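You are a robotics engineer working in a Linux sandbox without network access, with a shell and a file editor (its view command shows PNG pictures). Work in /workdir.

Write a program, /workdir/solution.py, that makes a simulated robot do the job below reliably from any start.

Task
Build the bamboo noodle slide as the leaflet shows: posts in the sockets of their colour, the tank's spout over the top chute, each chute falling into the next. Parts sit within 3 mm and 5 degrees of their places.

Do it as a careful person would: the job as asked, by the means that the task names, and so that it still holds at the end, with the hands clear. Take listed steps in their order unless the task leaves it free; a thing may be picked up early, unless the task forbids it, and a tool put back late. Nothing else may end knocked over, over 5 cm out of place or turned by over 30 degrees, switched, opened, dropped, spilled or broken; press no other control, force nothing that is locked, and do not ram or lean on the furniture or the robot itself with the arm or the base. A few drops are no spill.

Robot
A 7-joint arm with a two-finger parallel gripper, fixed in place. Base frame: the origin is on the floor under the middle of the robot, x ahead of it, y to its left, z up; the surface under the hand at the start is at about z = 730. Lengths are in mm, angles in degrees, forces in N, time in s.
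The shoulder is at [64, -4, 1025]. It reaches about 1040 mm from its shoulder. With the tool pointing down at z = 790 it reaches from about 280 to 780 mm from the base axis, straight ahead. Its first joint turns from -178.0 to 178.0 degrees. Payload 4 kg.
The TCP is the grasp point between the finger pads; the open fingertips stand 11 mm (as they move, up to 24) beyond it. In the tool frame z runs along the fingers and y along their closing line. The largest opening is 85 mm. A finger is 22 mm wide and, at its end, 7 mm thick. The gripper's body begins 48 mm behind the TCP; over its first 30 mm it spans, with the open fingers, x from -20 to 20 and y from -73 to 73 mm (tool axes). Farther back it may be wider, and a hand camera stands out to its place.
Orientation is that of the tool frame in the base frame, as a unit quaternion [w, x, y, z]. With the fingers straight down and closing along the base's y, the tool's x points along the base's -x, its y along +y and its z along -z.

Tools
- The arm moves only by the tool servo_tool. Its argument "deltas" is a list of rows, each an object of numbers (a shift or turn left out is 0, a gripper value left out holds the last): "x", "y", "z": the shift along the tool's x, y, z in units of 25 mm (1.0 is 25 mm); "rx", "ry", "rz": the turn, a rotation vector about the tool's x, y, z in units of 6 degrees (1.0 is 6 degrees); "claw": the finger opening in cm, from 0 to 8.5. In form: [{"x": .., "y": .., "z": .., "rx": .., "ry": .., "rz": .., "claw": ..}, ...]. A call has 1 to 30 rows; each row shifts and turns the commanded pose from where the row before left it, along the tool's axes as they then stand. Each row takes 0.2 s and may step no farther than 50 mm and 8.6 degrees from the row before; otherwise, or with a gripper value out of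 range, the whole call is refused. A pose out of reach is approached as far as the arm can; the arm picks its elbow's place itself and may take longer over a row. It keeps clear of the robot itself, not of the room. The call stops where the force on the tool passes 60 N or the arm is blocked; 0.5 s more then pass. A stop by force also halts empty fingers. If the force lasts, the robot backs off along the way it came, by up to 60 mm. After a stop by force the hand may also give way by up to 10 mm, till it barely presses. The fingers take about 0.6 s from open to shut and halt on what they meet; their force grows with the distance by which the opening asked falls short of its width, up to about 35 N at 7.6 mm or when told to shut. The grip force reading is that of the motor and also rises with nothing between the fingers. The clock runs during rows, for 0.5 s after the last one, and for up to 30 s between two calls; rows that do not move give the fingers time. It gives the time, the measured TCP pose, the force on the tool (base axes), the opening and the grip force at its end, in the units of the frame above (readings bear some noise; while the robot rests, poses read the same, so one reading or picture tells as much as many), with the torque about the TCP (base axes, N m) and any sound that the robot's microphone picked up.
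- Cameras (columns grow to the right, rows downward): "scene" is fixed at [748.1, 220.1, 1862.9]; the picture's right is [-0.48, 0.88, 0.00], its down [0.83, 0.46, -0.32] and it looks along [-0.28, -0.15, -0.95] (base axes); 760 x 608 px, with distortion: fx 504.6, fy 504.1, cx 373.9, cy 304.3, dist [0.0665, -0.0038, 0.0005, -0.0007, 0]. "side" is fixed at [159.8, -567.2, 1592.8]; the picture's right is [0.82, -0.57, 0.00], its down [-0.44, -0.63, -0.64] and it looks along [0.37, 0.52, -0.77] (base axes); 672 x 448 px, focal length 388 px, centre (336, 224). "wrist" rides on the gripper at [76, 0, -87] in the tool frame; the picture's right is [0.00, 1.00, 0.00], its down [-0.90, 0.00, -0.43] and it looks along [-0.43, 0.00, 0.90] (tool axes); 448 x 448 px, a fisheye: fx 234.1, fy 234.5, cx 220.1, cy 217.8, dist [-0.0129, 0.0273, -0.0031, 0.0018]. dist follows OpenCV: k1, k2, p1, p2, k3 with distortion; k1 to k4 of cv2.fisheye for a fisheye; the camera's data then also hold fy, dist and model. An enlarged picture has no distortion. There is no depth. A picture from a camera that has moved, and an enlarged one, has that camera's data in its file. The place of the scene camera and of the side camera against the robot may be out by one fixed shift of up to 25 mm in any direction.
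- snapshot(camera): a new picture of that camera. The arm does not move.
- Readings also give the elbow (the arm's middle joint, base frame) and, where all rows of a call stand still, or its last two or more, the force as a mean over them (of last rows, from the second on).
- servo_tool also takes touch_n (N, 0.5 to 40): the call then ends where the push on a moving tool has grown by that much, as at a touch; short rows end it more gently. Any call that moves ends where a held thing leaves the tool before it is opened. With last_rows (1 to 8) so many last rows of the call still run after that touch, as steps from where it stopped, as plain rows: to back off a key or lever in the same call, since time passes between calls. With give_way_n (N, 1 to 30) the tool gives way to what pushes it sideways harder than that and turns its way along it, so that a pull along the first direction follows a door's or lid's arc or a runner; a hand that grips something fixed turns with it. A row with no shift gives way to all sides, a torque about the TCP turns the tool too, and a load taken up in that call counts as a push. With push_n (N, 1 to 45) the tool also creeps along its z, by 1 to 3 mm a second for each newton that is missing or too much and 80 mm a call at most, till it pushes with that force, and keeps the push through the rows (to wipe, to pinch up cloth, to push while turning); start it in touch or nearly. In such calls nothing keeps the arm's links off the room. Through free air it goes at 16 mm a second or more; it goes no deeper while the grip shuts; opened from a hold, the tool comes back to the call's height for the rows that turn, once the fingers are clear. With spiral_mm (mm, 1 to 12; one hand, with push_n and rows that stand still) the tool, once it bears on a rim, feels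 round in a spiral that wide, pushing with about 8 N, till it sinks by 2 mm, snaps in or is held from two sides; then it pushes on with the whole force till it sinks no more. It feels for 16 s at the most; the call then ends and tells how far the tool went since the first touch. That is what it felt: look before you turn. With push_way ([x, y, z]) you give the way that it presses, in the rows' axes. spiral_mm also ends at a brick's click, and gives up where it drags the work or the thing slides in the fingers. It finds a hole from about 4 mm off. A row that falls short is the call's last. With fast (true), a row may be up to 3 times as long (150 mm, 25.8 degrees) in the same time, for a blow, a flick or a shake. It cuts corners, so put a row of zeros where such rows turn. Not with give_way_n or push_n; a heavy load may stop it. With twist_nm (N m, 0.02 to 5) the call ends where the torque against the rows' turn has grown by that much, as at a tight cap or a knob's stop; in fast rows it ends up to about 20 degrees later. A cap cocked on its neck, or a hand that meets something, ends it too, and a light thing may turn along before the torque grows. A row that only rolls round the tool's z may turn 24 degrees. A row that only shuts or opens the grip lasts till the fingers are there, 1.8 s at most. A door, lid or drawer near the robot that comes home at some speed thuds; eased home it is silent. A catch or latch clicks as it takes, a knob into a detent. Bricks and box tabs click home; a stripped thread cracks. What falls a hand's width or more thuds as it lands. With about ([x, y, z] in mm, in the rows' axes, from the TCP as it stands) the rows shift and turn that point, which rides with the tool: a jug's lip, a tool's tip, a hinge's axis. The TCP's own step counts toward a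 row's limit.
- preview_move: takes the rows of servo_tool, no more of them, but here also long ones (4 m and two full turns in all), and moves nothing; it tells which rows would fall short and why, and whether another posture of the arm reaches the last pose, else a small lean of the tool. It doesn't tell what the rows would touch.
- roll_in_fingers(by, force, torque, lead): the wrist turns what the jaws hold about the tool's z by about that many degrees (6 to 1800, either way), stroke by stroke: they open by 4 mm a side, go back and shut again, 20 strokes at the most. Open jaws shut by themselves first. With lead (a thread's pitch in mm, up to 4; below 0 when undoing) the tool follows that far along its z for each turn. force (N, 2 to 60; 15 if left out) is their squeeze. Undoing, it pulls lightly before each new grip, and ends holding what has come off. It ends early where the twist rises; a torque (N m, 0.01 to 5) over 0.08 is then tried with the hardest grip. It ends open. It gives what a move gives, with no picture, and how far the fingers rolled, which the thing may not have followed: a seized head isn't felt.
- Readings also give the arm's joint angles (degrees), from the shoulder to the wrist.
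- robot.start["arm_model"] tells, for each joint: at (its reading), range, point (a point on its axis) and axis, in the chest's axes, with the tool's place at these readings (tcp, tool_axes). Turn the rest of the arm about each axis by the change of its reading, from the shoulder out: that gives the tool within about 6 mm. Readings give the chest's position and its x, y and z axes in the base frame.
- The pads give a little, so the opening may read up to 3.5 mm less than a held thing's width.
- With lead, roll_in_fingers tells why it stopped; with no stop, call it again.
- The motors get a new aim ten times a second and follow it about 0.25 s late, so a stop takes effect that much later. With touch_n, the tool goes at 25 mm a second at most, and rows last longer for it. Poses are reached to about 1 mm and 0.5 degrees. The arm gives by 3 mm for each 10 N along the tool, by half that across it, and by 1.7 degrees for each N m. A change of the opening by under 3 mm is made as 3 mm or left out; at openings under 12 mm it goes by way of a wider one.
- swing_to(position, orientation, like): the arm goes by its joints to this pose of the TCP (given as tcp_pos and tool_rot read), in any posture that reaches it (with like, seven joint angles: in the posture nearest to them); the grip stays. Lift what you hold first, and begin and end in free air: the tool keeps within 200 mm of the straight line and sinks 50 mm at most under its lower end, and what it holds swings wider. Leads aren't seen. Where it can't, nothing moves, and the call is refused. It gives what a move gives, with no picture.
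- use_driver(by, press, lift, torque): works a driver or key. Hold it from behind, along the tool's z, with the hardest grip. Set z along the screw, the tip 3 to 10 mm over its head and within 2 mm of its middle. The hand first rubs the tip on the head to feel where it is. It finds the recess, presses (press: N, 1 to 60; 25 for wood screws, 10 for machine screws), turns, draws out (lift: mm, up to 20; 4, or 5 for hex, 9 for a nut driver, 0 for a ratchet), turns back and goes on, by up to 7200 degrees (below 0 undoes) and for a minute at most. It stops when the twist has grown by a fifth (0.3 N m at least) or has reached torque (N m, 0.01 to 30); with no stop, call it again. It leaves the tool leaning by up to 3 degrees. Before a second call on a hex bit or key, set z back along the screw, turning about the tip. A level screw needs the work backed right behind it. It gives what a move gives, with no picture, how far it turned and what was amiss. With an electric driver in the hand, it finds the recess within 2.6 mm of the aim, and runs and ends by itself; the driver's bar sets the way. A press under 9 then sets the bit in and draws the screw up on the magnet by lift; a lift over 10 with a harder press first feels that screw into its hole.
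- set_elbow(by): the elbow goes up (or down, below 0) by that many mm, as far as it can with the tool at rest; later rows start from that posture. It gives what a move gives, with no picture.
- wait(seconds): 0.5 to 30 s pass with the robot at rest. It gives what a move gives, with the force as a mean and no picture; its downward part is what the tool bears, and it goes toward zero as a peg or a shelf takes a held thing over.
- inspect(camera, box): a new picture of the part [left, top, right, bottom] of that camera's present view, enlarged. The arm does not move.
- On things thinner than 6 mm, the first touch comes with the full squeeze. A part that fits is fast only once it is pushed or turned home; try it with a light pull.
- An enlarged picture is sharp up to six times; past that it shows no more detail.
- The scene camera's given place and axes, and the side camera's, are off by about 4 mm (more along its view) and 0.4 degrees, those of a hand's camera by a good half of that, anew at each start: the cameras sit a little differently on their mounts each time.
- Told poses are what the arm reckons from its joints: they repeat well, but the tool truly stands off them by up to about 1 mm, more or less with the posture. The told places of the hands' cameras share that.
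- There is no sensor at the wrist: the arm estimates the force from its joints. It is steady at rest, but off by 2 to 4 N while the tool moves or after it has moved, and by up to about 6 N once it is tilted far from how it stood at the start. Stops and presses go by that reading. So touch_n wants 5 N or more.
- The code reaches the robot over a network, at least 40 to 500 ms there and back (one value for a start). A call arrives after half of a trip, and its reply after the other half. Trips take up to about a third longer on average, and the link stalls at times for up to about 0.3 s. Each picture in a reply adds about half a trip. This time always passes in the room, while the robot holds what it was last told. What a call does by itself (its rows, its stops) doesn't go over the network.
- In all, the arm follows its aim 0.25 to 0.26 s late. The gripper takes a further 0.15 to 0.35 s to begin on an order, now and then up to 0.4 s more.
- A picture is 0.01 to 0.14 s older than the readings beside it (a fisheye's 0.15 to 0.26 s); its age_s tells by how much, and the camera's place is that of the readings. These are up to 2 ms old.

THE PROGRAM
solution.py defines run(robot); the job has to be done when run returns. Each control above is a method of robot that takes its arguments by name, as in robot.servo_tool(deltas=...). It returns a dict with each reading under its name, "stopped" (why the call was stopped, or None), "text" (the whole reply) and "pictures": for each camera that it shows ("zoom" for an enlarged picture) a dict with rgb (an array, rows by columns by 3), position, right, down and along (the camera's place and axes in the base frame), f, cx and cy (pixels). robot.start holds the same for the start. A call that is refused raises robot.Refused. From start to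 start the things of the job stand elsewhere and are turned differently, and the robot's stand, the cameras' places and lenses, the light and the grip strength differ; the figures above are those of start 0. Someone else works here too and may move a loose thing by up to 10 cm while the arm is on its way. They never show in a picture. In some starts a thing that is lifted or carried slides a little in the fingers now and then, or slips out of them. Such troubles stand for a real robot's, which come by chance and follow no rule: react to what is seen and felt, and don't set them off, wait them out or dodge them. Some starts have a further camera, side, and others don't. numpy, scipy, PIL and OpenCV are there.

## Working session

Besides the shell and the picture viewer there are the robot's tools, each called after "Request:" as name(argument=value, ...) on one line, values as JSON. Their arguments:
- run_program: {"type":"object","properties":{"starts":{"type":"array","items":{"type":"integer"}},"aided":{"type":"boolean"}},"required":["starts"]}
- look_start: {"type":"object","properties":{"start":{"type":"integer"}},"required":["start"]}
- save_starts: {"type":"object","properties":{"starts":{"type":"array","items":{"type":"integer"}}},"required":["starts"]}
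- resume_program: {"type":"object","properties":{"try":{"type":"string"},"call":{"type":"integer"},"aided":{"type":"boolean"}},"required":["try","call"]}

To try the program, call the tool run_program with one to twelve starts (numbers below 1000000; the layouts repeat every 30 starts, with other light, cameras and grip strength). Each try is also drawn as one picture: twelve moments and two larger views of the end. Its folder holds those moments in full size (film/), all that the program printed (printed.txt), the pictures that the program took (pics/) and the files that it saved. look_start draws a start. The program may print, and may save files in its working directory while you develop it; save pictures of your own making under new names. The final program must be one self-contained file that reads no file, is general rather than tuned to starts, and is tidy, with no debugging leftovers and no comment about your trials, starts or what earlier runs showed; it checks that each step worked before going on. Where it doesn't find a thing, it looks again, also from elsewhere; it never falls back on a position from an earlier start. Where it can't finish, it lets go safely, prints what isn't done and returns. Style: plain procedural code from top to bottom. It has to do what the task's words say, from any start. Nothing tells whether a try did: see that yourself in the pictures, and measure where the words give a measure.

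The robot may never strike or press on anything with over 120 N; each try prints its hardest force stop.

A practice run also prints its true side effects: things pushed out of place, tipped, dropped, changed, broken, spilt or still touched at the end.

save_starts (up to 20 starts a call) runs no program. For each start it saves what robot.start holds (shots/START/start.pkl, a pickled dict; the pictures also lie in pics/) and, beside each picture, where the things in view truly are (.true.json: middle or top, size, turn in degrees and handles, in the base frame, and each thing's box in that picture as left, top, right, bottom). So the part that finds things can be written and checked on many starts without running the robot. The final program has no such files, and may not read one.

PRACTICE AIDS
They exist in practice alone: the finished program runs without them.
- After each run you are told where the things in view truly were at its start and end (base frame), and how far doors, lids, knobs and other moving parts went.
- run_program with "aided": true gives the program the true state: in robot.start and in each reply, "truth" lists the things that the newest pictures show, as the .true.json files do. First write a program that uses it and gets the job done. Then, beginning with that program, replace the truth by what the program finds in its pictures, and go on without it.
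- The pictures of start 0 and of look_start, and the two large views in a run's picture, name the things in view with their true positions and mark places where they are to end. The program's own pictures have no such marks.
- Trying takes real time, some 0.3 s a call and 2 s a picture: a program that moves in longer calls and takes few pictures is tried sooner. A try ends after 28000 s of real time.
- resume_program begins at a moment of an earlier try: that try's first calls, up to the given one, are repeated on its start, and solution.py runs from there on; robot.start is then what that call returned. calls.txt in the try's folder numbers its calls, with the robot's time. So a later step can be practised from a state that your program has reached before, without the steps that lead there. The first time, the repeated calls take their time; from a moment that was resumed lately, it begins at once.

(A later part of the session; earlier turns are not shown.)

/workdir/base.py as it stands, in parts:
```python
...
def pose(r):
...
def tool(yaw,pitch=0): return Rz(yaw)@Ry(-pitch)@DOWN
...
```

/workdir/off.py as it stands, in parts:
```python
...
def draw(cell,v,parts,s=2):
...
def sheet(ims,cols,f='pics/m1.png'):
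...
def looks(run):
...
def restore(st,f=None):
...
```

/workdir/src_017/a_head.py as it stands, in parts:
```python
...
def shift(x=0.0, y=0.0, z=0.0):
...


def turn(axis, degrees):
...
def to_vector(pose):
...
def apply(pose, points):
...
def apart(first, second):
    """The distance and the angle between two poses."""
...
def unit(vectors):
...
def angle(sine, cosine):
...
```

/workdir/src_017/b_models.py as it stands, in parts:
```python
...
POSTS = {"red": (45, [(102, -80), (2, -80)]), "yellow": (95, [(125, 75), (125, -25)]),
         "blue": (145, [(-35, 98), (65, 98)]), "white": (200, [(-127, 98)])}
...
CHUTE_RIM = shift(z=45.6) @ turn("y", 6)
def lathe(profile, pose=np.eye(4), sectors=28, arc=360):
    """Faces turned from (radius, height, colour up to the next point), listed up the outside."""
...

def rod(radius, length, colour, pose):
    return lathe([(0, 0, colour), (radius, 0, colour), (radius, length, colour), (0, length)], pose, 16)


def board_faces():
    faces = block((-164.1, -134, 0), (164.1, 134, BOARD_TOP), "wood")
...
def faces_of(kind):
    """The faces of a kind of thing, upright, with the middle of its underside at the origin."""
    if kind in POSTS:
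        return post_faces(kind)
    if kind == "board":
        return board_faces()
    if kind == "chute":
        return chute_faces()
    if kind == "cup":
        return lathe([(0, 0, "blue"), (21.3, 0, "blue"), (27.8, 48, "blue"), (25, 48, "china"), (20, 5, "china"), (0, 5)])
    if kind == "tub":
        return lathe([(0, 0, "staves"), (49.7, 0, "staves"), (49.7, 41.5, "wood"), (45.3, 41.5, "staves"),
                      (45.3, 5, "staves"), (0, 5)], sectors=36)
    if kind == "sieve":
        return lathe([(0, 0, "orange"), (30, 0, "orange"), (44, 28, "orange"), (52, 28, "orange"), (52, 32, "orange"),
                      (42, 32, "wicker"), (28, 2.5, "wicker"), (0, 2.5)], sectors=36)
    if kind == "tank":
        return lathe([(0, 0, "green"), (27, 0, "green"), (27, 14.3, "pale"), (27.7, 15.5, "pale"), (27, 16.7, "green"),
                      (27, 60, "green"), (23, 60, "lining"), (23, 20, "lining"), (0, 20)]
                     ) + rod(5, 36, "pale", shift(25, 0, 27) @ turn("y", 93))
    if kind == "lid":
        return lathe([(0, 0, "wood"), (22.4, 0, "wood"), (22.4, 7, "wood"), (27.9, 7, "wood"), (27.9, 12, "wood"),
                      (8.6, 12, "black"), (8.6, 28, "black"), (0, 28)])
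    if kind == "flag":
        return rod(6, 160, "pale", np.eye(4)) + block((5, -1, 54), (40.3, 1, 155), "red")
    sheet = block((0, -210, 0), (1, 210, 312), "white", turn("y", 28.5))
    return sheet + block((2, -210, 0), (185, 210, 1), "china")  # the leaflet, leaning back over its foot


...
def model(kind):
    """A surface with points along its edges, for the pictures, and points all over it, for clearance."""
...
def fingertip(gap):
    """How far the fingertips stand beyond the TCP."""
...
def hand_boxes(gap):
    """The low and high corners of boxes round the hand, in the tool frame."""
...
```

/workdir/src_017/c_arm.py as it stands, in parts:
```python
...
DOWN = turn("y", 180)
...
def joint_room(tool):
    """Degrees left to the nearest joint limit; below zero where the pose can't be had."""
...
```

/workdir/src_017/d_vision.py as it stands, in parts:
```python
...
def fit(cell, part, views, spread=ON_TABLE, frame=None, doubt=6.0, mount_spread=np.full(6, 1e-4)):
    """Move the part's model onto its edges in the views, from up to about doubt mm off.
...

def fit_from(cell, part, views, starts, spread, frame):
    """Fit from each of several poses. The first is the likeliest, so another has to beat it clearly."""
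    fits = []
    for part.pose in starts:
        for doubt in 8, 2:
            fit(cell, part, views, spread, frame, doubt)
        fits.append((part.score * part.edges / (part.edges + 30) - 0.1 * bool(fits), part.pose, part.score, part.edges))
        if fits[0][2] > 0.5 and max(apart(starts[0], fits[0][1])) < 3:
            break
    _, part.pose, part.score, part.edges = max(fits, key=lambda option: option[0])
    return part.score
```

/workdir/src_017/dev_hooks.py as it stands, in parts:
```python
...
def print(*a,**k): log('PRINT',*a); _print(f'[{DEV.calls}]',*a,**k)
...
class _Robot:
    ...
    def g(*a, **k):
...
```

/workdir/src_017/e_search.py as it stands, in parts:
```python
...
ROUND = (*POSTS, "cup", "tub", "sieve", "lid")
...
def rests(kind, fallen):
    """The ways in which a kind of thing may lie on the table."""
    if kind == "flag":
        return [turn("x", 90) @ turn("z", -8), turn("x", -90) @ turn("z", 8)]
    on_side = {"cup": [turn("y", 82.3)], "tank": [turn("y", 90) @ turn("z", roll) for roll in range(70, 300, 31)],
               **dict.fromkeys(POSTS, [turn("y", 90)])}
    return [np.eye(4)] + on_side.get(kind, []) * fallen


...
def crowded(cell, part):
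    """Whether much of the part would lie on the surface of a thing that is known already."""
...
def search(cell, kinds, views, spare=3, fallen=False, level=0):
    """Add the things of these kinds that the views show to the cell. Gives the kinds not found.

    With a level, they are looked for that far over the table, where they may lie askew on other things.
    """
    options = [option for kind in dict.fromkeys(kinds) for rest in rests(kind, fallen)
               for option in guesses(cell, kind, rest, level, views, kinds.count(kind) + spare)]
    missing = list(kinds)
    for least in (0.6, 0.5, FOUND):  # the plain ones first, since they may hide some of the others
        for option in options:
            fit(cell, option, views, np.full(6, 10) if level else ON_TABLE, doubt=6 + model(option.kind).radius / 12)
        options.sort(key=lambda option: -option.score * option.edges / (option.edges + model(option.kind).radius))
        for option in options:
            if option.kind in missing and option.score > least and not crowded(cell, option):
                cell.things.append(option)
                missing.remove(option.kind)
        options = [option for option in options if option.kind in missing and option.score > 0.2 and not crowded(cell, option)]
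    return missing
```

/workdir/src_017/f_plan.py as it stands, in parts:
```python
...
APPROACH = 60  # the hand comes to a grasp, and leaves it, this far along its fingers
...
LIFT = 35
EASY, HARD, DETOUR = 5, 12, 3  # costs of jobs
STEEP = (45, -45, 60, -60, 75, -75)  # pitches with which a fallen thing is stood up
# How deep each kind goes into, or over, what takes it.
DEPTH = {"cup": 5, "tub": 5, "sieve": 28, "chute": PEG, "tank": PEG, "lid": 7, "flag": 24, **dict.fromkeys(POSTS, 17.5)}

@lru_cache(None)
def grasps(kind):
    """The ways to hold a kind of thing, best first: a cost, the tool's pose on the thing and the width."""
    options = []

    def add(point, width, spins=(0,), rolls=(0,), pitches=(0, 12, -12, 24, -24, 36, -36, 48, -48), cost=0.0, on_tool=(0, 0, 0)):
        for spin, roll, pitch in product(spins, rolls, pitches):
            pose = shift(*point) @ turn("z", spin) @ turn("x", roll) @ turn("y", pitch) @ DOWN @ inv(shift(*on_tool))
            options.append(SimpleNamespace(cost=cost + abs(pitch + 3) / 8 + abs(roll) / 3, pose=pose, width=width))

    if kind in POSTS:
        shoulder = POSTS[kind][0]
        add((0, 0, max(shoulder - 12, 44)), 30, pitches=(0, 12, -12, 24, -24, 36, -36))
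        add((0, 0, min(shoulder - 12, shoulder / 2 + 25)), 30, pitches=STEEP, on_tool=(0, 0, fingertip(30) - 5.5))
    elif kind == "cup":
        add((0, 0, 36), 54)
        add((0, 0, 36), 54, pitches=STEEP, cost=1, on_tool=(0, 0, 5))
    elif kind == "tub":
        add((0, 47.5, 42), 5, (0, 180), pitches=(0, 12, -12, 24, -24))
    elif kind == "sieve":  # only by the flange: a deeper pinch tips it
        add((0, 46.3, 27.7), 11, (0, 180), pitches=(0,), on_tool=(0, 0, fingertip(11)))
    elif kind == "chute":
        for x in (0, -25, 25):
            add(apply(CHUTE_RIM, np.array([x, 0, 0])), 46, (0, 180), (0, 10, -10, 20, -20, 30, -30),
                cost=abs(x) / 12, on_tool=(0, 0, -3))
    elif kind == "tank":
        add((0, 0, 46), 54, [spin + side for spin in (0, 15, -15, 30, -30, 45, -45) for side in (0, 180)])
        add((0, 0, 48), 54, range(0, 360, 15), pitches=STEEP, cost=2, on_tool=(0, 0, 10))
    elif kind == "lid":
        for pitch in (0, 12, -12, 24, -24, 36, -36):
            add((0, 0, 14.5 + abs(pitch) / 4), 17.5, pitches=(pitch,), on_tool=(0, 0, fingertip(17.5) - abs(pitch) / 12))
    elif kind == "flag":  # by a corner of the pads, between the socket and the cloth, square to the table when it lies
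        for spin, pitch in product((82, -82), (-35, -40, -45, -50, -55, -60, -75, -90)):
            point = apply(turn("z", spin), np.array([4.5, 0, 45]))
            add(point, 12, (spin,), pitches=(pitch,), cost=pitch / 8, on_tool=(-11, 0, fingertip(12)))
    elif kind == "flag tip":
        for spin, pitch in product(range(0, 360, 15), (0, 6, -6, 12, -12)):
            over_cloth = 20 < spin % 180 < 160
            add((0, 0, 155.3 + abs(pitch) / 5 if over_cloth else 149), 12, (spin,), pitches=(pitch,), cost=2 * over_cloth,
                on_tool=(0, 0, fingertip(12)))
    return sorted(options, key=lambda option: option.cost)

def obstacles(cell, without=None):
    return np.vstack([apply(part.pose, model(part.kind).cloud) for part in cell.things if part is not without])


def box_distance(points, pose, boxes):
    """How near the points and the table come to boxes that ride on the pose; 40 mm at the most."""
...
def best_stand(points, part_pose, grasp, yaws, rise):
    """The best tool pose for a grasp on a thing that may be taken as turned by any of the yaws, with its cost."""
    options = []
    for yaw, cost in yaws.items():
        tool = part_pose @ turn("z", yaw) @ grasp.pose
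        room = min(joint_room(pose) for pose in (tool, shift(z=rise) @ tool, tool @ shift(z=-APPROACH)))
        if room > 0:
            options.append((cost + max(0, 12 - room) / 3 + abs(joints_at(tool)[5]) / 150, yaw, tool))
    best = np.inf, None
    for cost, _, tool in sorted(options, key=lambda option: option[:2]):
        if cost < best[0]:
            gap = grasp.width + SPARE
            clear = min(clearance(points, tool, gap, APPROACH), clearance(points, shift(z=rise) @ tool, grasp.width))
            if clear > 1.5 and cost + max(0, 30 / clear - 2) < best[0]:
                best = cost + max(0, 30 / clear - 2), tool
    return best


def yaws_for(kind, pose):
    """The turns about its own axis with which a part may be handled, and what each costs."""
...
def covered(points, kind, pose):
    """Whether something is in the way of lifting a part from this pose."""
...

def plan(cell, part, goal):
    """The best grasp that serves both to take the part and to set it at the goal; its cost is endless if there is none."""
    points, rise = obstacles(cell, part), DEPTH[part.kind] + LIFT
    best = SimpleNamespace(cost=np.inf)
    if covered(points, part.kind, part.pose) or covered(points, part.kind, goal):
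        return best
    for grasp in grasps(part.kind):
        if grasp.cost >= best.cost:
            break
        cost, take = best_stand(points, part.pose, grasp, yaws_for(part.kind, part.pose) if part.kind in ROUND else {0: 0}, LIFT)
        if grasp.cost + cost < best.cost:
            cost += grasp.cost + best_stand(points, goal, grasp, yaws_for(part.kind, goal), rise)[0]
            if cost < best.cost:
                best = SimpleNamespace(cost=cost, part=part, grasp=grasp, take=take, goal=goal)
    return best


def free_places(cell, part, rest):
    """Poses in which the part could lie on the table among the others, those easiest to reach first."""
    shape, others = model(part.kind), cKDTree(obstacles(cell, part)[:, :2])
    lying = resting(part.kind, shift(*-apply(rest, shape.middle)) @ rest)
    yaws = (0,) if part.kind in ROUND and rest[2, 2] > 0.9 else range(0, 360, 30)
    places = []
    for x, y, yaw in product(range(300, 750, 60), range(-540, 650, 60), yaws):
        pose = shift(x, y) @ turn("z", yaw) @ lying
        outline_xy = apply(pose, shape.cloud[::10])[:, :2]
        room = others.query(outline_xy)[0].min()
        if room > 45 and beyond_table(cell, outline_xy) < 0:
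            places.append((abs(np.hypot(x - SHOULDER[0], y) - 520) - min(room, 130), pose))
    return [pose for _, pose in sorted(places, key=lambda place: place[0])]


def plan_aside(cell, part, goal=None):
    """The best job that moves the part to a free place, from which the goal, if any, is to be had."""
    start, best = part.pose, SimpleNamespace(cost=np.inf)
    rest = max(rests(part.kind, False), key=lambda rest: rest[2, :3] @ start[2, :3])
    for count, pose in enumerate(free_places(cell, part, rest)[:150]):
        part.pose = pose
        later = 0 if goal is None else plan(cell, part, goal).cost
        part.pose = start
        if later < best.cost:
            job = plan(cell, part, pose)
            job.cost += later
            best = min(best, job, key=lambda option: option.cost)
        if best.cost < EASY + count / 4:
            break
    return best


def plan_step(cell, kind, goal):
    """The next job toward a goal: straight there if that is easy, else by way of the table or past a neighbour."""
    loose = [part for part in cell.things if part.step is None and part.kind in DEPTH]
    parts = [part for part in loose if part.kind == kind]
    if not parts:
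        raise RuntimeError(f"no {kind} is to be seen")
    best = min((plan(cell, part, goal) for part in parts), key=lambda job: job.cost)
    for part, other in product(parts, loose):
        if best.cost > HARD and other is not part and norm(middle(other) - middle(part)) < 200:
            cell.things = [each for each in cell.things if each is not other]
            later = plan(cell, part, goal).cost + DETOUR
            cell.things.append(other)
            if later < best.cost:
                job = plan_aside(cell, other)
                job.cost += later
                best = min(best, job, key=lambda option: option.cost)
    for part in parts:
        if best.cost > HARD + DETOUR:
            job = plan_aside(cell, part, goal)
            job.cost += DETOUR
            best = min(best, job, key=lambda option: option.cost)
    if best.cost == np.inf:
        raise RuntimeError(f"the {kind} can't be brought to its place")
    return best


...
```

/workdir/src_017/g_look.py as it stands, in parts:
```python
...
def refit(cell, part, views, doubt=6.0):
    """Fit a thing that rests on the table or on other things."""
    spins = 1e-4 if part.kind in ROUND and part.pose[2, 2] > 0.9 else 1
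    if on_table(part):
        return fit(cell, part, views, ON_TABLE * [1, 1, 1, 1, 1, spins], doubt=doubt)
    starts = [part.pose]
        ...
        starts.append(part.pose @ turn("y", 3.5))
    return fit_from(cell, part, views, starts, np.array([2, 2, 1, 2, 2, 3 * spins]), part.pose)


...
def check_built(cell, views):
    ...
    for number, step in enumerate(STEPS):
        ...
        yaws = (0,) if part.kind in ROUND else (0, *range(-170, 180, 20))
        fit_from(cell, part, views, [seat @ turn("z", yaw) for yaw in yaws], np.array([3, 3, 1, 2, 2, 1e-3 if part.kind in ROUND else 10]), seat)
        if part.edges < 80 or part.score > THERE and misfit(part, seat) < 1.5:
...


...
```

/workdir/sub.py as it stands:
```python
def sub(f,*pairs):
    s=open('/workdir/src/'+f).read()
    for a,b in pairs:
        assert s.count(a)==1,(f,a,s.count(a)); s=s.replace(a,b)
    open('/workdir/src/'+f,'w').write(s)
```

```bash
cd /workdir; cat > e1.py <<'E'
from sub import sub
sub('d_vision.py',
('''def fit_from(cell, part, views, starts, spread, frame):
    """Fit from each of several poses. The first is the likeliest, so another has to beat it clearly."""
    fits = []
    for part.pose in starts:
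        for doubt in 8, 2:
            fit(cell, part, views, spread, frame, doubt)
        fits.append((part.score * part.edges / (part.edges + 30) - 0.1 * bool(fits), part.pose, part.score, part.edges))
        if fits[0][2] > 0.5 and max(apart(starts[0], fits[0][1])) < 3:
            break
''','''def fit_from(cell, part, views, starts, spread, pivot=np.eye(4)):
    """Fit from each of several poses, with the spread in a frame on the part.

    The first pose is the likeliest, so another has to be seen well and to beat it clearly.
    """
    fits = []
    for part.pose in starts:
        for doubt in 8, 2:
            fit(cell, part, views, spread, part.pose @ pivot, doubt)
        if not fits or part.edges > 60 and part.score > 0.35:
            fits.append((part.score * part.edges / (part.edges + 30) - 0.1 * bool(fits), part.pose, part.score, part.edges))
        if fits[0][2] > 0.5 and max(apart(starts[0], fits[0][1])) < 3:
            break
'''))
sub('g_look.py',
("np.array([2, 2, 1, 2, 2, 3 * spins]), part.pose)","np.array([2, 2, 1, 2, 2, 3 * spins]))"),
("1e-3 if part.kind in ROUND else 10]), seat)","1e-3 if part.kind in ROUND else 10]))"))
E
python e1.py; cat > t_held.py <<'E'
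from off import *
def hinge_for(kind,g):
    P=g.pose; tcp=apply(P,np.array([0,0,fingertip(g.width)-6.]))
    if kind=='chute': A=CHUTE_RIM
    elif kind in('tub','sieve'): A=shift(*tcp)
    else: A=turn('y',-90)
    A=A@shift(apply(inv(A),tcp)[0]); line=inv(P)@A
    return P@shift(*line[:3,3])@turn('y',-angle(line[2,0],line[0,0]))
kinds=sys.argv[2].split(',')
for run in ['017_start%s'%k for k in sys.argv[1]]:
  for st,f in looks(run):
    if st['held'] is not None and st['things'][st['held']][0] in kinds:
        cell,v=restore(st,f); part=cell.held; H=hinge_for(part.kind,cell.grasp)
        P0=cell.tool@inv(cell.grasp.pose); F=P0@H
        down=unit((-F[2,:3])*[1,0,1])
        starts=[F@shift(*down*s)@shift(a)@turn('y',p)@inv(H) for s,a,p in product((0,12,24,36),(0,-12,12),(0,-15,15,-30,30))]
        t=time.time()
        fit_from(cell,part,[v],starts[:1],np.array([4,.15,4,5,4,.2]),H); a=part.score,part.edges,to_vector(inv(F)@part.pose@H)
        fit_from(cell,part,[v],starts,np.array([4,.15,4,5,4,.2]),H); b=part.score,part.edges,to_vector(inv(F)@part.pose@H)
        print(run[-1],st['calls'],part.kind,'f',round(v.f),'gap',st['gap'],round(a[0],2),a[1],a[2][[0,2,3,4]].round(1),*((' ALT',round(b[0],2),b[1],b[2][[0,2,3,4]].round(1)) if a[0]!=b[0] else ()))
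E
python t_held.py 0124567 flag
```

```text
1 889 flag f 530 gap 12.2 0.61 38 [ 1.5  2.  -4.9  1.2]  ALT 0.61 38 [ 1.5  2.  -4.9  1.2]
1 895 flag f 219 gap 12.2 0.17 36 [-0.   0.9 -1.5 -0.7]  ALT 0.17 36 [-0.   0.9 -1.5 -0.7]
1 898 flag f 467 gap 12.2 0.59 38 [ 0.5  3.8 -4.7  1. ]  ALT 0.59 38 [ 0.5  3.8 -4.7  1. ]
1 900 flag f 606 gap 12.2 0 0 [ 0. -0.  0. -0.]
1 910 flag f 462 gap 11.8 0.36 40 [ 2.1 -2.   1.3  0.1]  ALT 0.36 40 [ 2.1 -2.   1.3  0.1]
1 912 flag f 599 gap 11.8 0 0 [-0. -0.  0. -0.]
2 801 flag f 521 gap 12.0 0.64 41 [-0.8 -0.1 -0.6 -1.5]  ALT 0.64 41 [-0.8 -0.1 -0.6 -1.5]
2 806 flag f 219 gap 11.6 0.51 34 [-1.7  0.7  0.4 -0.9]  ALT 0.51 34 [-1.7  0.7  0.4 -0.9]
2 809 flag f 454 gap 11.6 0.23 44 [-1.7  1.2 -0.5  0.7]  ALT 0.23 44 [-1.7  1.2 -0.5  0.7]
2 811 flag f 626 gap 11.6 0 0 [ 0. -0. -0.  0.]
4 683 flag f 527 gap 12.0 0.59 40 [ 0.9  2.3 -2.  -1.3]  ALT 0.59 40 [ 0.9  2.3 -2.  -1.3]
4 689 flag f 219 gap 12.0 0.14 35 [ 0.  -1.2 -0.3  0.8]  ALT 0.14 35 [ 0.  -1.2 -0.3  0.8]
4 692 flag f 463 gap 12.0 0.33 41 [1.2 1.6 0.6 0.9]  ALT 0.33 41 [1.2 1.6 0.6 0.9]
4 694 flag f 745 gap 12.0 0 0 [-0. -0.  0. -0.]
5 604 flag f 520 gap 12.0 0.63 43 [-0.3  0.4 -0.2 -1.1]  ALT 0.63 43 [-0.3  0.4 -0.2 -1.1]
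5 609 flag f 219 gap 12.0 0.24 39 [-1.3  0.9  0.1 -0.7]  ALT 0.24 39 [-1.3  0.9  0.1 -0.7]
5 612 flag f 219 gap 12.0 0.24 39 [-1.1  0.5 -0.1 -0.6]  ALT 0.24 39 [-1.1  0.5 -0.1 -0.6]
5 616 flag f 219 gap 12.0 0.28 43 [-1.6 -0.9 -0.  -0.4]  ALT 0.28 43 [-1.6 -0.9 -0.  -0.4]
5 619 flag f 453 gap 12.0 0.45 45 [-1.6  1.4 -2.5 -0.9]  ALT 0.45 45 [-1.6  1.4 -2.5 -0.9]
5 621 flag f 623 gap 12.0 0 0 [ 0.  0.  0. -0.]
6 610 flag f 520 gap 12.0 0.49 43 [-0.1  2.3 -0.9  0.1]  ALT 0.49 43 [-0.1  2.3 -0.9  0.1]
6 615 flag f 219 gap 12.0 0.27 39 [ 1.1  0.2 -0.6  0.7]  ALT 0.27 39 [ 1.1  0.2 -0.6  0.7]
6 618 flag f 442 gap 12.0 0.38 41 [ 0.3 -0.  -0.7  1.5]  ALT 0.38 41 [ 0.3 -0.  -0.7  1.5]
6 620 flag f 638 gap 12.0 0 0 [ 0. -0.  0. -0.]
7 677 flag f 516 gap 12.1 0.21 59 [ 0.4 -0.8  0.1 -3.9]  ALT 0.42 75 [  8.5 -22.4   1.2  -1.3]
7 731 flag f 509 gap 11.7 0.59 60 [ 1.5 -3.2 -0.5 -3.3]  ALT 0.59 60 [ 1.5 -3.2 -0.5 -3.3]
7 785 flag f 511 gap 12.1 0.59 60 [ 2.4 -4.9 -3.1 -3. ]  ALT 0.59 60 [ 2.4 -4.9 -3.1 -3. ]
7 839 flag f 520 gap 11.7 0.59 58 [ 2.2 -4.6 -0.  -3.3]  ALT 0.59 58 [ 2.2 -4.6 -0.  -3.3]
7 893 flag f 512 gap 11.7 0.67 60 [ 1.9 -5.  -0.9 -3.6]  ALT 0.67 60 [ 1.9 -5.  -0.9 -3.6]
7 947 flag f 519 gap 11.7 0.56 60 [ 2.2 -3.5  1.2 -3.6]  ALT 0.56 60 [ 2.2 -3.5  1.2 -3.6]
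7 1001 flag f 515 gap 11.7 0.64 57 [ 2.8 -3.9 -0.3 -3.4]  ALT 0.64 57 [ 2.8 -3.9 -0.3 -3.4]
7 1055 flag f 516 gap 12.1 0.37 59 [ 1.3 -2.1  0.4 -2.4]  ALT 0.37 59 [ 1.3 -2.1  0.4 -2.4]
7 1060 flag f 219 gap 11.7 0.54 53 [ 0.7 -1.3 -1.8 -4. ]  ALT 0.54 53 [ 0.7 -1.3 -1.8 -4. ]
7 1063 flag f 516 gap 11.7 0.57 59 [ 1.8 -4.3  1.3 -3. ]  ALT 0.57 59 [ 1.8 -4.3  1.3 -3. ]
7 1087 flag f 540 gap 12.1 0.57 41 [-0.4 -1.4 -0.6  0.1]  ALT 0.57 41 [-0.4 -1.4 -0.6  0.1]
7 1091 flag f 219 gap 12.1 0.48 38 [ 1.2 -0.2  0.  -0.2]  ALT 0.48 38 [ 1.2 -0.2  0.  -0.2]
7 1094 flag f 481 gap 12.1 0.47 41 [ 0.6  0.4  1.  -0.2]  ALT 0.47 41 [ 0.6  0.4  1.  -0.2]
7 1096 flag f 619 gap 12.1 0 0 [ 0.  0.  0. -0.]
```

```bash
cd /workdir; python - <<'E'
from off import *
ims=[]
for run,calls in ('017_start7',(677,839,1063)),('017_start1',(898,910)),('017_start2',(809,)),('017_start4',(692,)),('017_start6',(618,)):
  for st,f in looks(run):
    if st['calls'] in calls:
        cell,v=restore(st,f); cell.held.pose=cell.tool@inv(cell.grasp.pose)
        im=draw(cell,v,[cell.held],1.1); cv2.putText(im,f"{run[-1]} {st['calls']} p{angle(cell.grasp.pose[2,0],-cell.grasp.pose[2,2]):.0f}",(5,20),0,0.6,(255,255,255),2); ims.append(im)
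sheet(ims,4)
E
```

```text
(no output)
```

View /workdir/pics/m1.png

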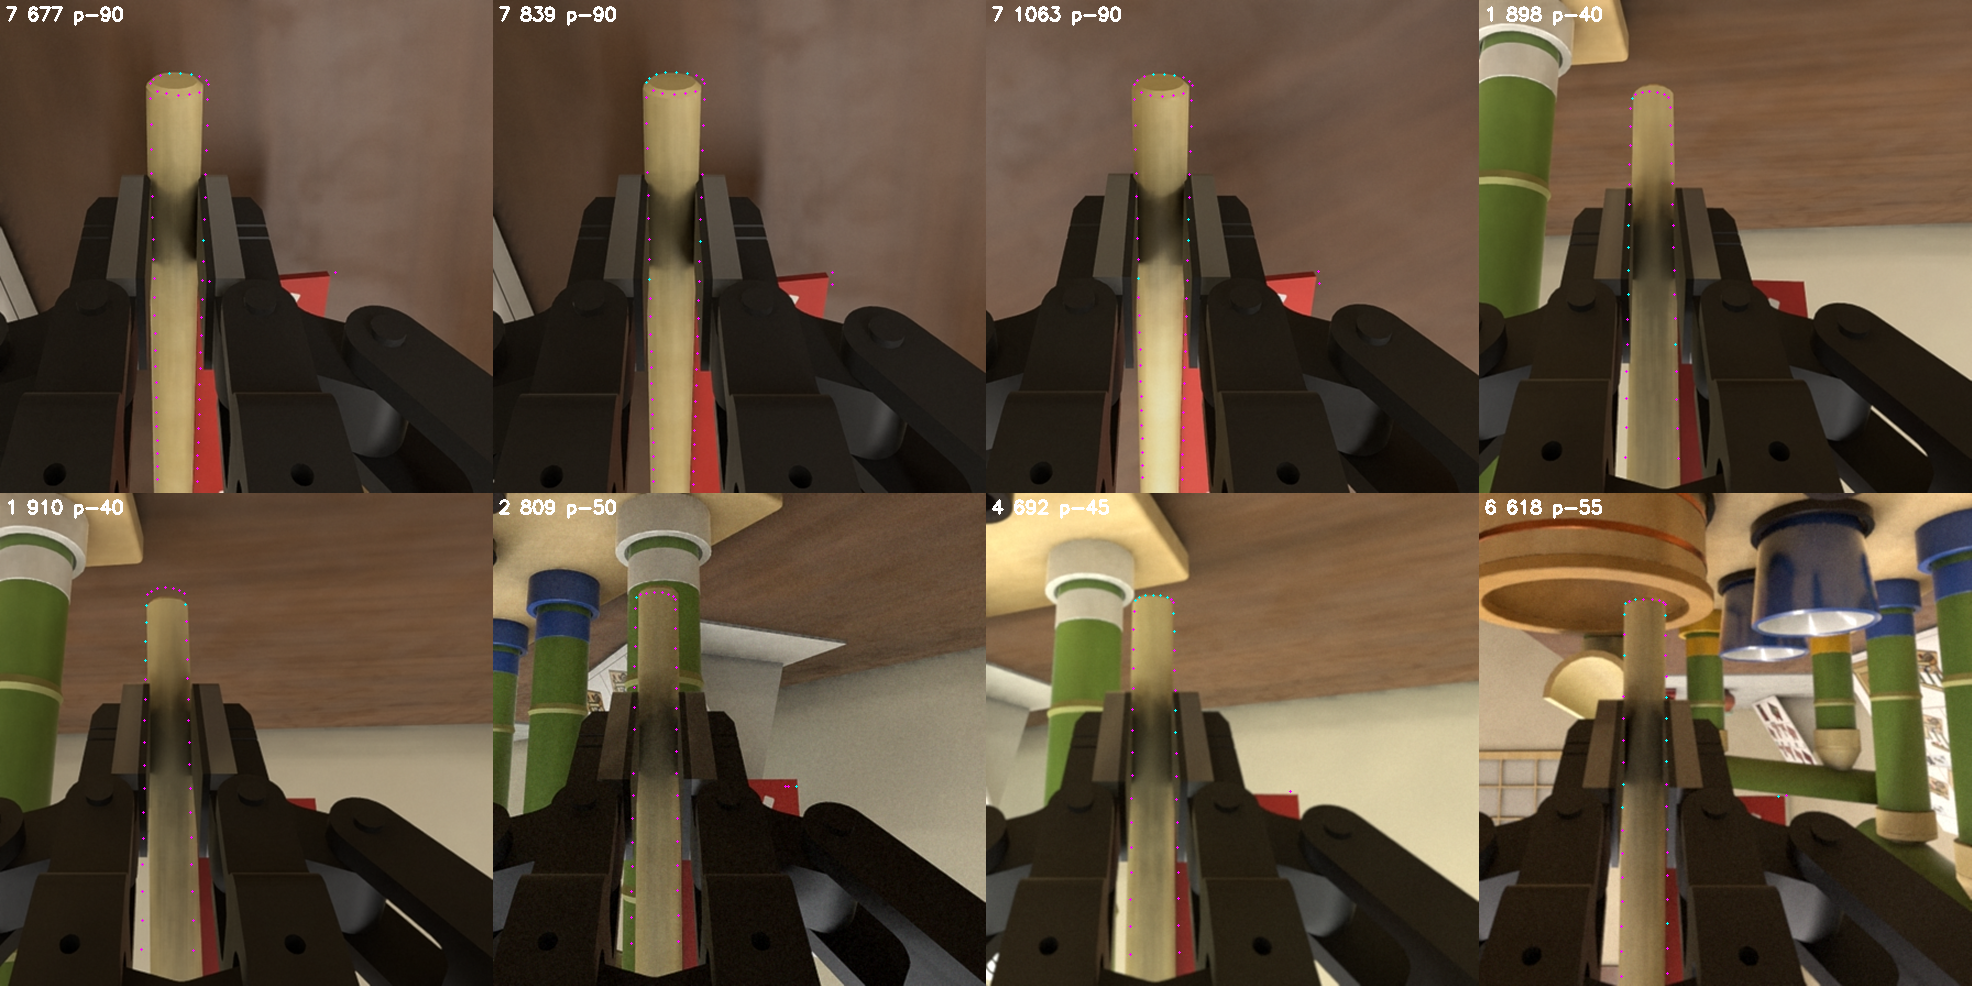

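```bash
cd /workdir; cat > e1.py <<'E'
from sub import sub
sub('d_vision.py',
('''def fit_from(cell, part, views, starts, spread, pivot=np.eye(4)):
    """Fit from each of several poses, with the spread in a frame on the part.

    The first pose is the likeliest, so another has to be seen well and to beat it clearly.
    """
    fits = []
    for part.pose in starts:
        for doubt in 8, 2:
            fit(cell, part, views, spread, part.pose @ pivot, doubt)
''','''def fit_from(cell, part, views, starts, pivot=np.eye(4)):
    """Fit from each of several poses, given with their spreads in a frame on the part.

    The first pose is the likeliest, so another has to be seen well and to beat it clearly.
    """
    fits = []
    for part.pose, spread in starts:
        for doubt in min(8, 2.5 * max(spread[:3])), 2:
            fit(cell, part, views, np.array(spread), part.pose @ pivot, doubt)
'''),("max(apart(starts[0], fits[0][1]))","max(apart(starts[0][0], fits[0][1]))"))
sub('b_models.py',
('''        return rod(6, 160, "pale", np.eye(4)) + block''','''        pole = [(0, 0, "pale"), (4.8, 0, "pale"), (6, 1.2, "pale"), (6, 160, "pale"), (0, 160)]
        return lathe(pole, sectors=16) + block'''),
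('''def rod(radius, length, colour, pose):
    return lathe([(0, 0, colour), (radius, 0, colour), (radius, length, colour), (0, length)], pose, 16)


''',''),
('''                     ) + rod(5, 36, "pale", shift(25, 0, 27) @ turn("y", 93))''','''                     ) + lathe([(5, 0, "pale"), (5, 36, "pale"), (0, 36)], shift(25, 0, 27) @ turn("y", 93), 16)'''))
E
python e1.py; cat > t_held.py <<'E'
from off import *
import collections
def hinge_for(kind,g):
    P=g.pose; tcp=apply(P,np.array([0,0,fingertip(g.width)-6.]))
    if kind=='chute': A=CHUTE_RIM
    elif kind in('tub','sieve'): A=shift(*tcp)
    else: A=turn('y',-90)
    A=A@shift(apply(inv(A),tcp)[0]); line=inv(P)@A
    return P@shift(*line[:3,3])@turn('y',-angle(line[2,0],line[0,0]))
kinds=sys.argv[2].split(','); 
for run in ['017_start%s'%k for k in sys.argv[1]]:
  Y=collections.defaultdict(list)
  for st,f in looks(run):
    if st['held'] is not None and (st['things'][st['held']][0] in kinds or kinds==['all']):
        cell,v=restore(st,f); part=cell.held; H=hinge_for(part.kind,cell.grasp)
        P0=cell.tool@inv(cell.grasp.pose); F=P0@H
        down=unit((-F[2,:3])*[1,0,1])
        starts=[(P0,(1.2,.6,1.2,1.5,1.2,.2))]+[(F@shift(*down*s)@shift(a)@turn('y',p)@inv(H),(4,.6,4,5,4,.2)) for s,a,p in product((0,12,24,36),(0,-12,12),(0,-15,15,-30,30))]
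        fit_from(cell,part,[v],starts[:1],H); a=part.score,part.edges,to_vector(inv(F)@part.pose@H)
        if a[1]==0: continue
        if len(sys.argv)>3: fit_from(cell,part,[v],starts,H)
        b=part.score,part.edges,to_vector(inv(F)@part.pose@H)
        Y[part.kind].append(np.r_[a[0],a[2][:5]]*[1,1,np.sign((inv(cell.tool)@F)[1,1]),1,1,1])
        if kinds!=['all'] or abs(a[0]-b[0])>1e-6: print(run[-1],st['calls'],part.kind,'f',round(v.f),'gap',st['gap'],round(a[0],2),a[1],a[2][:5].round(1),*((' ALT',round(b[0],2),b[1],b[2][:5].round(1)) if abs(a[0]-b[0])>1e-6 else ()),flush=True)
  print(run,' '.join(f'{k}:{np.median(v,0)[0]:.2f},{np.median(v,0)[2]:.1f}' for k,v in Y.items()))
E
python t_held.py 0124567 flag alt | cut -c1-110; python t_held.py 01234567 all
```

```text
017_start0 
1 889 flag f 530 gap 12.2 0.69 44 [-0.7  0.6  0.4 -0.   0.3]
1 895 flag f 219 gap 12.2 0.2 42 [-0.   0.5  0.1 -0.1 -0.1]
1 898 flag f 467 gap 12.2 0.66 48 [-1.9  0.6  1.3 -0.5  1.1]
1 910 flag f 462 gap 11.8 0.49 44 [ 1.5  0.5 -0.8 -0.1 -0.4]
017_start1 flag:0.58,0.6
2 801 flag f 521 gap 12.0 0.68 47 [-0.8 -0.2  0.7 -0.1  0.2]
2 806 flag f 219 gap 11.6 0.6 45 [-2.   0.6  1.   0.   0.3]
2 809 flag f 454 gap 11.6 0.6 45 [-2.1  0.9  1.3  0.   0.6]
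017_start2 flag:0.60,0.6
4 683 flag f 527 gap 12.0 0.64 44 [-0.3  0.4  0.5  0.2  0. ]
4 689 flag f 219 gap 12.0 0.14 41 [ 0.  -0.4 -0.  -0.   0. ]
4 692 flag f 463 gap 12.0 0.48 44 [-0.7 -0.7  0.3 -0.2  0.3]
017_start4 flag:0.48,-0.4
5 604 flag f 520 gap 12.0 0.67 48 [-0.8 -0.2  0.3  0.  -0.1]
5 609 flag f 219 gap 12.0 0.18 48 [-0.2  0.2  0.1  0.  -0.1]  ALT 0.38 63 [-34.1   0.3  -2.   -0.9  -1.3]
5 612 flag f 219 gap 12.0 0.22 49 [-0.7  0.3  0.  -0.  -0. ]  ALT 0.39 63 [-34.2   0.4  -1.4  -0.8  -1.4]
5 616 flag f 219 gap 12.0 0.26 50 [-1.4  0.3  0.2 -0.1  0.1]
5 619 flag f 453 gap 12.0 0.58 52 [-2.1  0.6  0.8 -0.1  0.4]
017_start5 flag:0.26,0.3
6 610 flag f 520 gap 12.0 0.61 47 [-1.1  0.5  0.5  0.   0.1]
6 615 flag f 219 gap 12.0 0.26 48 [-0.1 -0.2  0.2  0.   0.1]
6 618 flag f 442 gap 12.0 0.37 48 [-0.1 -0.4  0.4  0.1  0.2]
017_start6 flag:0.37,-0.2
7 677 flag f 516 gap 12.1 0.77 58 [-0.5 -1.1 -0.4  0.1 -0.5]
7 731 flag f 509 gap 11.7 0.76 59 [-0.4 -0.8 -0.3  0.  -0.2]
7 785 flag f 511 gap 12.1 0.76 58 [-0.2 -0.9 -0.1  0.  -0.2]
7 839 flag f 520 gap 11.7 0.74 59 [-0.3 -0.8  0.1  0.  -0.3]
7 893 flag f 512 gap 11.7 0.75 59 [-0.6 -0.6 -0.7 -0.  -0.3]
7 947 flag f 519 gap 11.7 0.75 59 [-0.  -0.8  0.3  0.  -0.4]
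7 1001 flag f 515 gap 11.7 0.75 60 [ 0.3 -0.6  0.2  0.   0.1]
7 1055 flag f 516 gap 12.1 0.76 58 [-0.1 -1.1  0.2  0.  -0.3]
7 1060 flag f 219 gap 11.7 0.54 60 [-0.5 -0.  -0.3 -0.3 -0.5]
7 1063 flag f 516 gap 11.7 0.64 59 [-0.5 -0.6 -0.4 -0.1  0. ]
7 1087 flag f 540 gap 12.1 0.67 47 [-0.4 -0.4  0.1 -0.3  0.1]
7 1091 flag f 219 gap 12.1 0.63 41 [ 0.3  0.7 -0.2 -0.1 -0.2]
7 1094 flag f 481 gap 12.1 0.52 47 [-0.3  0.3  0.2 -0.2  0.1]
017_start7 flag:0.75,-0.6
017_start0 cup:0.43,-0.1 tub:0.55,-0.4 sieve:0.65,-0.2 red:0.48,-0.4 chute:0.67,-0.7 yellow:0.49,-0.1 white:0.47,-0.4 blue:0.54,-0.5
017_start1 cup:0.44,-0.8 tub:0.59,-1.2 sieve:0.71,-1.1 red:0.53,-0.7 chute:0.72,-0.4 yellow:0.51,-0.7 white:0.49,-0.7 blue:0.55,-0.3 tank:0.50,-0.7 lid:0.55,-0.8 flag:0.58,0.6
017_start2 cup:0.43,-0.7 tub:0.57,-0.6 sieve:0.74,-0.4 red:0.55,0.1 chute:0.79,-0.6 yellow:0.49,-0.5 white:0.49,0.0 blue:0.56,0.1 tank:0.52,-0.0 lid:0.54,-0.6 flag:0.60,0.6
017_start3 cup:0.43,-0.3 tub:0.56,-0.9 sieve:0.74,-0.6 red:0.41,-0.1 chute:0.69,0.2 yellow:0.45,-0.0
017_start4 cup:0.42,0.3 tub:0.54,-0.3 sieve:0.64,0.8 red:0.40,0.2 chute:0.69,0.4 yellow:0.46,0.5 white:0.41,0.0 blue:0.46,-0.1 tank:0.47,0.3 lid:0.44,0.4 flag:0.48,-0.4
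017_start5 cup:0.44,-0.8 tub:0.57,-1.0 sieve:0.70,-1.0 red:0.50,-0.6 chute:0.77,-0.1 yellow:0.52,-0.6 white:0.49,-0.5 blue:0.51,-0.5 tank:0.47,0.3 lid:0.58,0.1 flag:0.26,0.3
017_start6 cup:0.41,0.2 tub:0.53,-0.1 sieve:0.69,0.9 red:0.56,0.6 chute:0.70,0.4 yellow:0.43,0.5 white:0.46,0.5 blue:0.48,0.3 tank:0.48,0.3 lid:0.44,0.8 flag:0.37,-0.2
017_start7 cup:0.44,-0.1 tub:0.62,-0.4 sieve:0.71,0.3 red:0.59,0.4 white:0.54,0.1 chute:0.73,0.2 yellow:0.49,0.4 blue:0.53,-0.0 tank:0.48,-0.1 lid:0.46,-0.1 flag:0.75,-0.6
```

```bash
cd /workdir; cat > e1.py <<'E'
from sub import sub
import re
s=open('src/f_plan.py').read()
a=s.index('@lru_cache(None)\ndef grasps'); b=s.index('def obstacles')
s=s[:a]+'''@lru_cache(None)
def grasps(kind):
    """The ways to hold a kind of thing, best first.

    Each has a cost, a width, the tool's pose on the thing, and a hinge: the frame on the thing with
    y along the closing line and x along the axis round which it may roll between the pads.
    A rough grasp only serves to move the thing about the table.
    """
    options = []

    def add(base, width, spins=(0,), rolls=(0,), pitches=LEANS, on_tool=(0, 0, 0), cost=0.0, axis=-90, rough=False):
        for spin, roll, pitch in product(spins, rolls, pitches):
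            square = base @ turn("z", spin) @ turn("x", roll)
            options.append(SimpleNamespace(
                cost=cost + abs(pitch + 3) / 8 + abs(roll) / 3, width=width, hinge=square @ turn("y", axis), rough=rough,
                pose=square @ turn("y", pitch) @ DOWN @ inv(shift(*on_tool))))

    if kind in POSTS:
        shoulder, shallow = POSTS[kind][0], (0, 0, fingertip(30) - 5.5)
        add(shift(z=max(shoulder - 12, 44)), 30, pitches=LEANS[:7])
        add(shift(z=min(shoulder - 12, shoulder / 2 + 25)), 30, pitches=STEEP, on_tool=shallow)
        for height in np.linspace(20, shoulder - 20, 1 + shoulder // 45):
            add(shift(z=height), 30, pitches=FLAT, on_tool=shallow, cost=abs(height - shoulder / 2) / 20, rough=True)
    elif kind == "cup":
        add(shift(z=36), 54)
        add(shift(z=36), 54, pitches=STEEP, on_tool=(0, 0, 5), cost=1)
        add(shift(z=20), 51, pitches=FLAT, on_tool=(0, 0, 12), rough=True)
    elif kind == "tub":
        add(shift(0, 47.5, 42), 5, (0, 180), pitches=LEANS[:5], axis=0)
    elif kind == "sieve":  # only by the flange: a deeper pinch squeezes it out
        add(shift(0, 46.3, 27.4), 10, (0, 180), pitches=(0,), on_tool=(0, 0, fingertip(10)), axis=0)
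    elif kind == "chute":
        for x in 0, -25, 25:
            add(CHUTE_RIM @ shift(x), 46, (0, 180), (0, 10, -10), on_tool=(0, 0, -3), cost=abs(x) / 12, axis=0)
            for roll in 25, -25, 35, -35, 45, -45:  # by one wall, with the inner pad along a chord of the pipe
                inner, depth = 19.5 * np.cos(np.radians(roll)), 19.5 * np.sin(np.radians(abs(roll)))
                on_tool = 0, np.sign(roll) * (23.2 + inner) / 2, fingertip(8) - depth
                add(CHUTE_RIM @ shift(x), 23.2 - inner, (0, 180), (roll,), LEANS[:5], on_tool, abs(x) / 12, 0, True)
        add(shift(-50, 0, 10), 34, (90, -90), pitches=(135, -135), on_tool=(0, 0, fingertip(34) - 5.5), rough=True)
    elif kind == "tank":
        off_spout = [spin + side for spin in (0, 15, -15, 30, -30, 45, -45) for side in (0, 180)]
        add(shift(z=46), 54, off_spout)
        add(shift(z=48), 54, range(0, 360, 15), pitches=STEEP, on_tool=(0, 0, 10), cost=2)
        add(shift(z=20), 54, off_spout, pitches=FLAT, on_tool=(0, 0, 12), rough=True)
    elif kind == "lid":
        for pitch in LEANS[:7]:
            add(shift(z=14.5 + abs(pitch) / 4), 17.5, pitches=(pitch,), on_tool=(0, 0, fingertip(17.5) - abs(pitch) / 12))
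    elif kind == "flag":  # by a corner of the pads, between the socket and the cloth, square to the table when it lies
        for spin, pitch in product((82, -82), (-35, -40, -45, -50, -55, -60, -75, -90)):
            on_tool = apply(turn("y", -pitch - 180), np.array([-4.5, 0, 0])) + [-11, 0, fingertip(12)]
            add(shift(z=45), 12, (spin,), pitches=(pitch,), on_tool=on_tool, cost=pitch / 8)
    elif kind == "flag tip":
        for spin, pitch in product(range(0, 360, 15), (0, 6, -6, 12, -12)):
            over_cloth = 20 < spin % 180 < 160
            add(shift(z=155.3 + abs(pitch) / 5 if over_cloth else 149), 12, (spin,), pitches=(pitch,),
                on_tool=(0, 0, fingertip(12)), cost=2 * over_cloth)
    return sorted(options, key=lambda option: option.cost)


'''+s[b:]
a=s.index('def plan(cell'); b=s.index('def free_places')
s=s[:a]+'''def takes(points, part, rough):
    """Each grasp, with the cost and the tool's pose for taking the part where it is."""
    if not covered(points, part.kind, part.pose):
        yaws = yaws_for(part.kind, part.pose) if part.kind in ROUND else {0: 0}
        for grasp in grasps(part.kind):
            if rough or not grasp.rough:
                yield grasp, *best_stand(points, part.pose, grasp, yaws, LIFT)


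def plan(cell, part, goal, options=None):
    """The best grasp that serves both to take the part and to set it at the goal; its cost is endless if there is none."""
    points, rise = obstacles(cell, part), DEPTH[part.kind] + LIFT
    best = SimpleNamespace(cost=np.inf)
    for grasp, cost, take in [] if covered(points, part.kind, goal) else options or takes(points, part, False):
        if grasp.cost >= best.cost:
            break
        if grasp.cost + cost < best.cost:
            cost += grasp.cost + best_stand(points, goal, grasp, yaws_for(part.kind, goal), rise)[0]
            if cost < best.cost:
                best = SimpleNamespace(cost=cost, part=part, grasp=grasp, take=take, goal=goal)
    return best


'''+s[b:]
a=s.index('def plan_aside'); b=s.index('def plan_step')
s=s[:a]+'''def plan_aside(cell, part, goal=None, may_lie=True):
    """The best job that moves the part to a free place, from which the goal, if any, is to be had.

    A fallen part is stood up, or else laid on its side where it can be stood up next.
    """
    start, best = part.pose, SimpleNamespace(cost=np.inf)
    options = [option for option in takes(obstacles(cell, part), part, True) if option[1] < np.inf]
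    standing = max(rests(part.kind, False), key=lambda rest: rest[2, :3] @ start[2, :3])
    sides = [rest for rest in rests(part.kind, True) if abs(rest[2, 2]) < 0.5 < 1 - start[2, 2] and part.kind != "flag"]
    for rest in [standing] + sorted(sides, key=lambda rest: -rest[2, :3] @ start[2, :3]) * may_lie:
        if not options or best.cost < np.inf:
            break
        least = min(grasp.cost + cost for grasp, cost, _ in options)
        for count, pose in enumerate(free_places(cell, part, rest)[:120 if rest is standing and may_lie else 24]):
            job = plan(cell, part, pose, options)
            if job.cost < best.cost and goal is not None:
                part.pose = pose
                job.cost += (plan(cell, part, goal) if rest is standing else plan_aside(cell, part, goal, False)).cost
                part.pose = start
            best = min(best, job, key=lambda option: option.cost)
            if best.cost < least + EASY + count * (0.25 if rest is standing and may_lie else 4):
                break
    return best


'''+s[b:]
open('src/f_plan.py','w').write(s)
sub('f_plan.py',
('''STEEP = (45, -45, 60, -60, 75, -75)  # pitches with which a fallen thing is stood up
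''','''# Pitches of the hand on a thing: for one that stands, to stand up one that lies, and to move or turn that.
LEANS = (0, 12, -12, 24, -24, 36, -36, 48, -48)
STEEP = (45, -45, 60, -60, 75, -75)
FLAT = (90, -90, 105, -105, 120, -120, 135, -135)
'''),
('''        room = min(joint_room(pose) for pose in (tool, shift(z=rise) @ tool, tool @ shift(z=-APPROACH)))
''','''        room = tool[2, 2] < 0.1 and min(map(joint_room, (tool, shift(z=rise) @ tool, tool @ shift(z=-APPROACH))))
'''),
("part.kind in ROUND and rest[2, 2] > 0.9 else","part.kind in ROUND and abs(rest[2, 2]) > 0.9 else"))
sub('e_search.py',
('''    on_side = {"cup": [turn("y", 82.3)], "tank": [turn("y", 90) @ turn("z", roll) for roll in range(70, 300, 31)],
               **dict.fromkeys(POSTS, [turn("y", 90)])}
    return [np.eye(4)] + on_side.get(kind, []) * fallen
''','''    others = {"cup": [turn("y", 82.3), DOWN], "tank": [turn("y", 90) @ turn("z", roll) for roll in range(70, 300, 31)] + [DOWN],
              "chute": [turn("x", roll) @ turn("y", -6) for roll in (82.8, -82.8, 180)], **dict.fromkeys(POSTS, [turn("y", 90)])}
    return [np.eye(4)] + others.get(kind, []) * fallen
'''),
("if option.kind in missing and option.score > least and not crowded(cell, option):","if option.kind in missing and option.score > least and option.edges > 80 and not crowded(cell, option):"))
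E
python e1.py; cat t_plan.py; python - <<'E'
import off, importlib.util, glob
import numpy as np
G={}; exec(''.join(open(f).read() for f in sorted(glob.glob('/workdir/src_017/[a-z]_*.py'))),G)
print(max(abs(a.pose-b.pose).max() for a,b in zip(G['grasps']('flag'),off.grasps('flag'))))
# self clearance of every grasp, open
for k in ['red','yellow','blue','white','cup','chute','tank','lid','flag','tub','sieve']:
    pts=off.model(k).cloud+[0,0,2000]; r={}
    for g in off.grasps(k):
        b=off.hand_boxes(g.width+13); b[:,0,2]-=60
        c=off.box_distance(pts,off.shift(z=2000)@g.pose,b)
        q=off.apply(off.inv(g.pose),off.model(k).cloud); tip=off.fingertip(g.width)
        q=q[(abs(q[:,0])<11)&(abs(q[:,1])<g.width/2+6)&(q[:,2]<tip)&(q[:,2]>tip-38)]
        r.setdefault((g.rough,round(g.width)),[]).append((c,q[:,1].min()+g.width/2,q[:,1].max()-g.width/2) if len(q) else (c,99,99))
    print(k,{w:(len(v),np.min(v,0).round(1).tolist(),np.max(v,0)[1:].round(1).tolist()) for w,v in r.items()})
E
```

```text
from off import *
for s in map(int,sys.argv[1:]):
    T=truth(s); b=T[0]; assert b.kind=='board'
    ymin=apply(b.pose,model('board').cloud)[:,1].min()
    T.append(thing('flag',resting('flag',shift(680,ymin-170)@turn('z',180)@rests('flag',False)[0])))
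    T.append(thing('leaflet',shift(800,ymin-50,730)))
    cell=SimpleNamespace(things=T,held=None,gap=50,aim=looking_down(0,430,520),board=b); out=[]; t=time.time()
    cell.table=ConvexHull(obstacles(cell)[:,:2]).equations
    n=0
    while n<len(STEPS):
        k=STEPS[n].kind; G=b.pose@STEPS[n].pose
        if not any(p.kind==k and p.step is None for p in cell.things): n+=1; continue
        t1=time.time()
        try: q=plan_step(cell,k,G)
        except RuntimeError:
            out.append(f'{k}:NONE'); p=[p for p in cell.things if p.kind==k and p.step is None][0]; p.pose=G; p.step=n; n+=1; continue
        t1=time.time()-t1
        note=''; g=q.grasp.width+SPARE
        pts=obstacles(cell,q.part)
        cell.gap=g
        try: route(cell,q.take@shift(z=-60))
        except RuntimeError: note='NOWAY1'
        cell.aim=shift(z=LIFT)@q.take; cell.held=q.part; cell.grip=inv(q.grasp.pose); cell.gap=cell.width=q.grasp.width
        tool=stand_for(cell,q.goal)[1]
        cl=clearance(pts,q.take,g,60),clearance(pts,tool,g,60)
        try: v=vantage(cell,shift(z=DEPTH[k]+LIFT)@tool); u,d=route(cell,v); h=u[-1][2,3]
        except RuntimeError: note='NOWAY2'; h=0
        cell.held=None; cell.aim=tool@shift(z=-60)
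        q.part.pose=tool@inv(q.grasp.pose)
        if q.goal is G: q.part.step=n; n+=1
        else: note+=f' ASIDE{q.goal[:2,3].round()}'
        tilt=np.degrees(np.arccos(-tool[2,2]))
        if q.cost>5 or note or k=='flag': out.append(f'{q.part.kind}:c{q.cost:.0f},t{tilt:.0f},cl{cl[0]:.0f}/{cl[1]:.0f},h{h:.0f},{t1:.0f}s{note}')
        if len(out)>25: break
    print(s,round(time.time()-t),' | '.join(out),flush=True)
7.105427357601002e-15
red {(False, 30): (13, [6.5, 0.0, 0.0], [0.0, 0.0]), (True, 30): (16, [6.5, -0.0, 0.0], [0.0, 0.0])}
yellow {(False, 30): (13, [6.5, -0.0, 0.0], [-0.0, 0.0]), (True, 30): (24, [6.5, -0.0, 0.0], [0.0, 0.0])}
blue {(False, 30): (13, [6.5, 0.0, 0.0], [0.0, 0.0]), (True, 30): (32, [-4.8, -0.0, 0.0], [0.0, 0.0])}
white {(False, 30): (13, [6.5, -0.0, 0.0], [0.0, 0.0]), (True, 30): (40, [-13.6, -0.0, 0.0], [0.0, 0.0])}
cup {(False, 54): (15, [5.7, -0.8, 0.1], [-0.1, 0.8]), (True, 51): (8, [6.4, -0.1, -0.9], [0.9, 0.1])}
chute {(False, 46): (162, [-17.0, -0.2, -0.2], [0.2, 0.2]), (True, 6): (60, [1.6, -0.2, -0.0], [0.0, 0.2]), (True, 7): (60, [0.6, -1.9, -0.0], [0.0, 1.9]), (True, 9): (60, [0.9, -4.7, -0.1], [0.1, 4.7]), (True, 34): (4, [4.4, 0.0, 0.0], [0.0, 0.0])}
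tank {(False, 54): (270, [3.5, 0.0, -0.2], [0.2, 0.0]), (True, 54): (112, [-9.4, -4.4, -0.2], [0.2, 4.4])}
lid {(False, 18): (7, [2.9, 0.2, -0.2], [0.2, -0.2])}
flag {(False, 12): (16, [2.2, 0.1, -0.1], [0.1, -0.1])}
tub {(False, 5): (10, [3.6, -2.4, -0.3], [0.3, 2.4])}
sieve {(False, 10): (2, [4.0, -0.9, 0.7], [-0.7, 0.9])}
```

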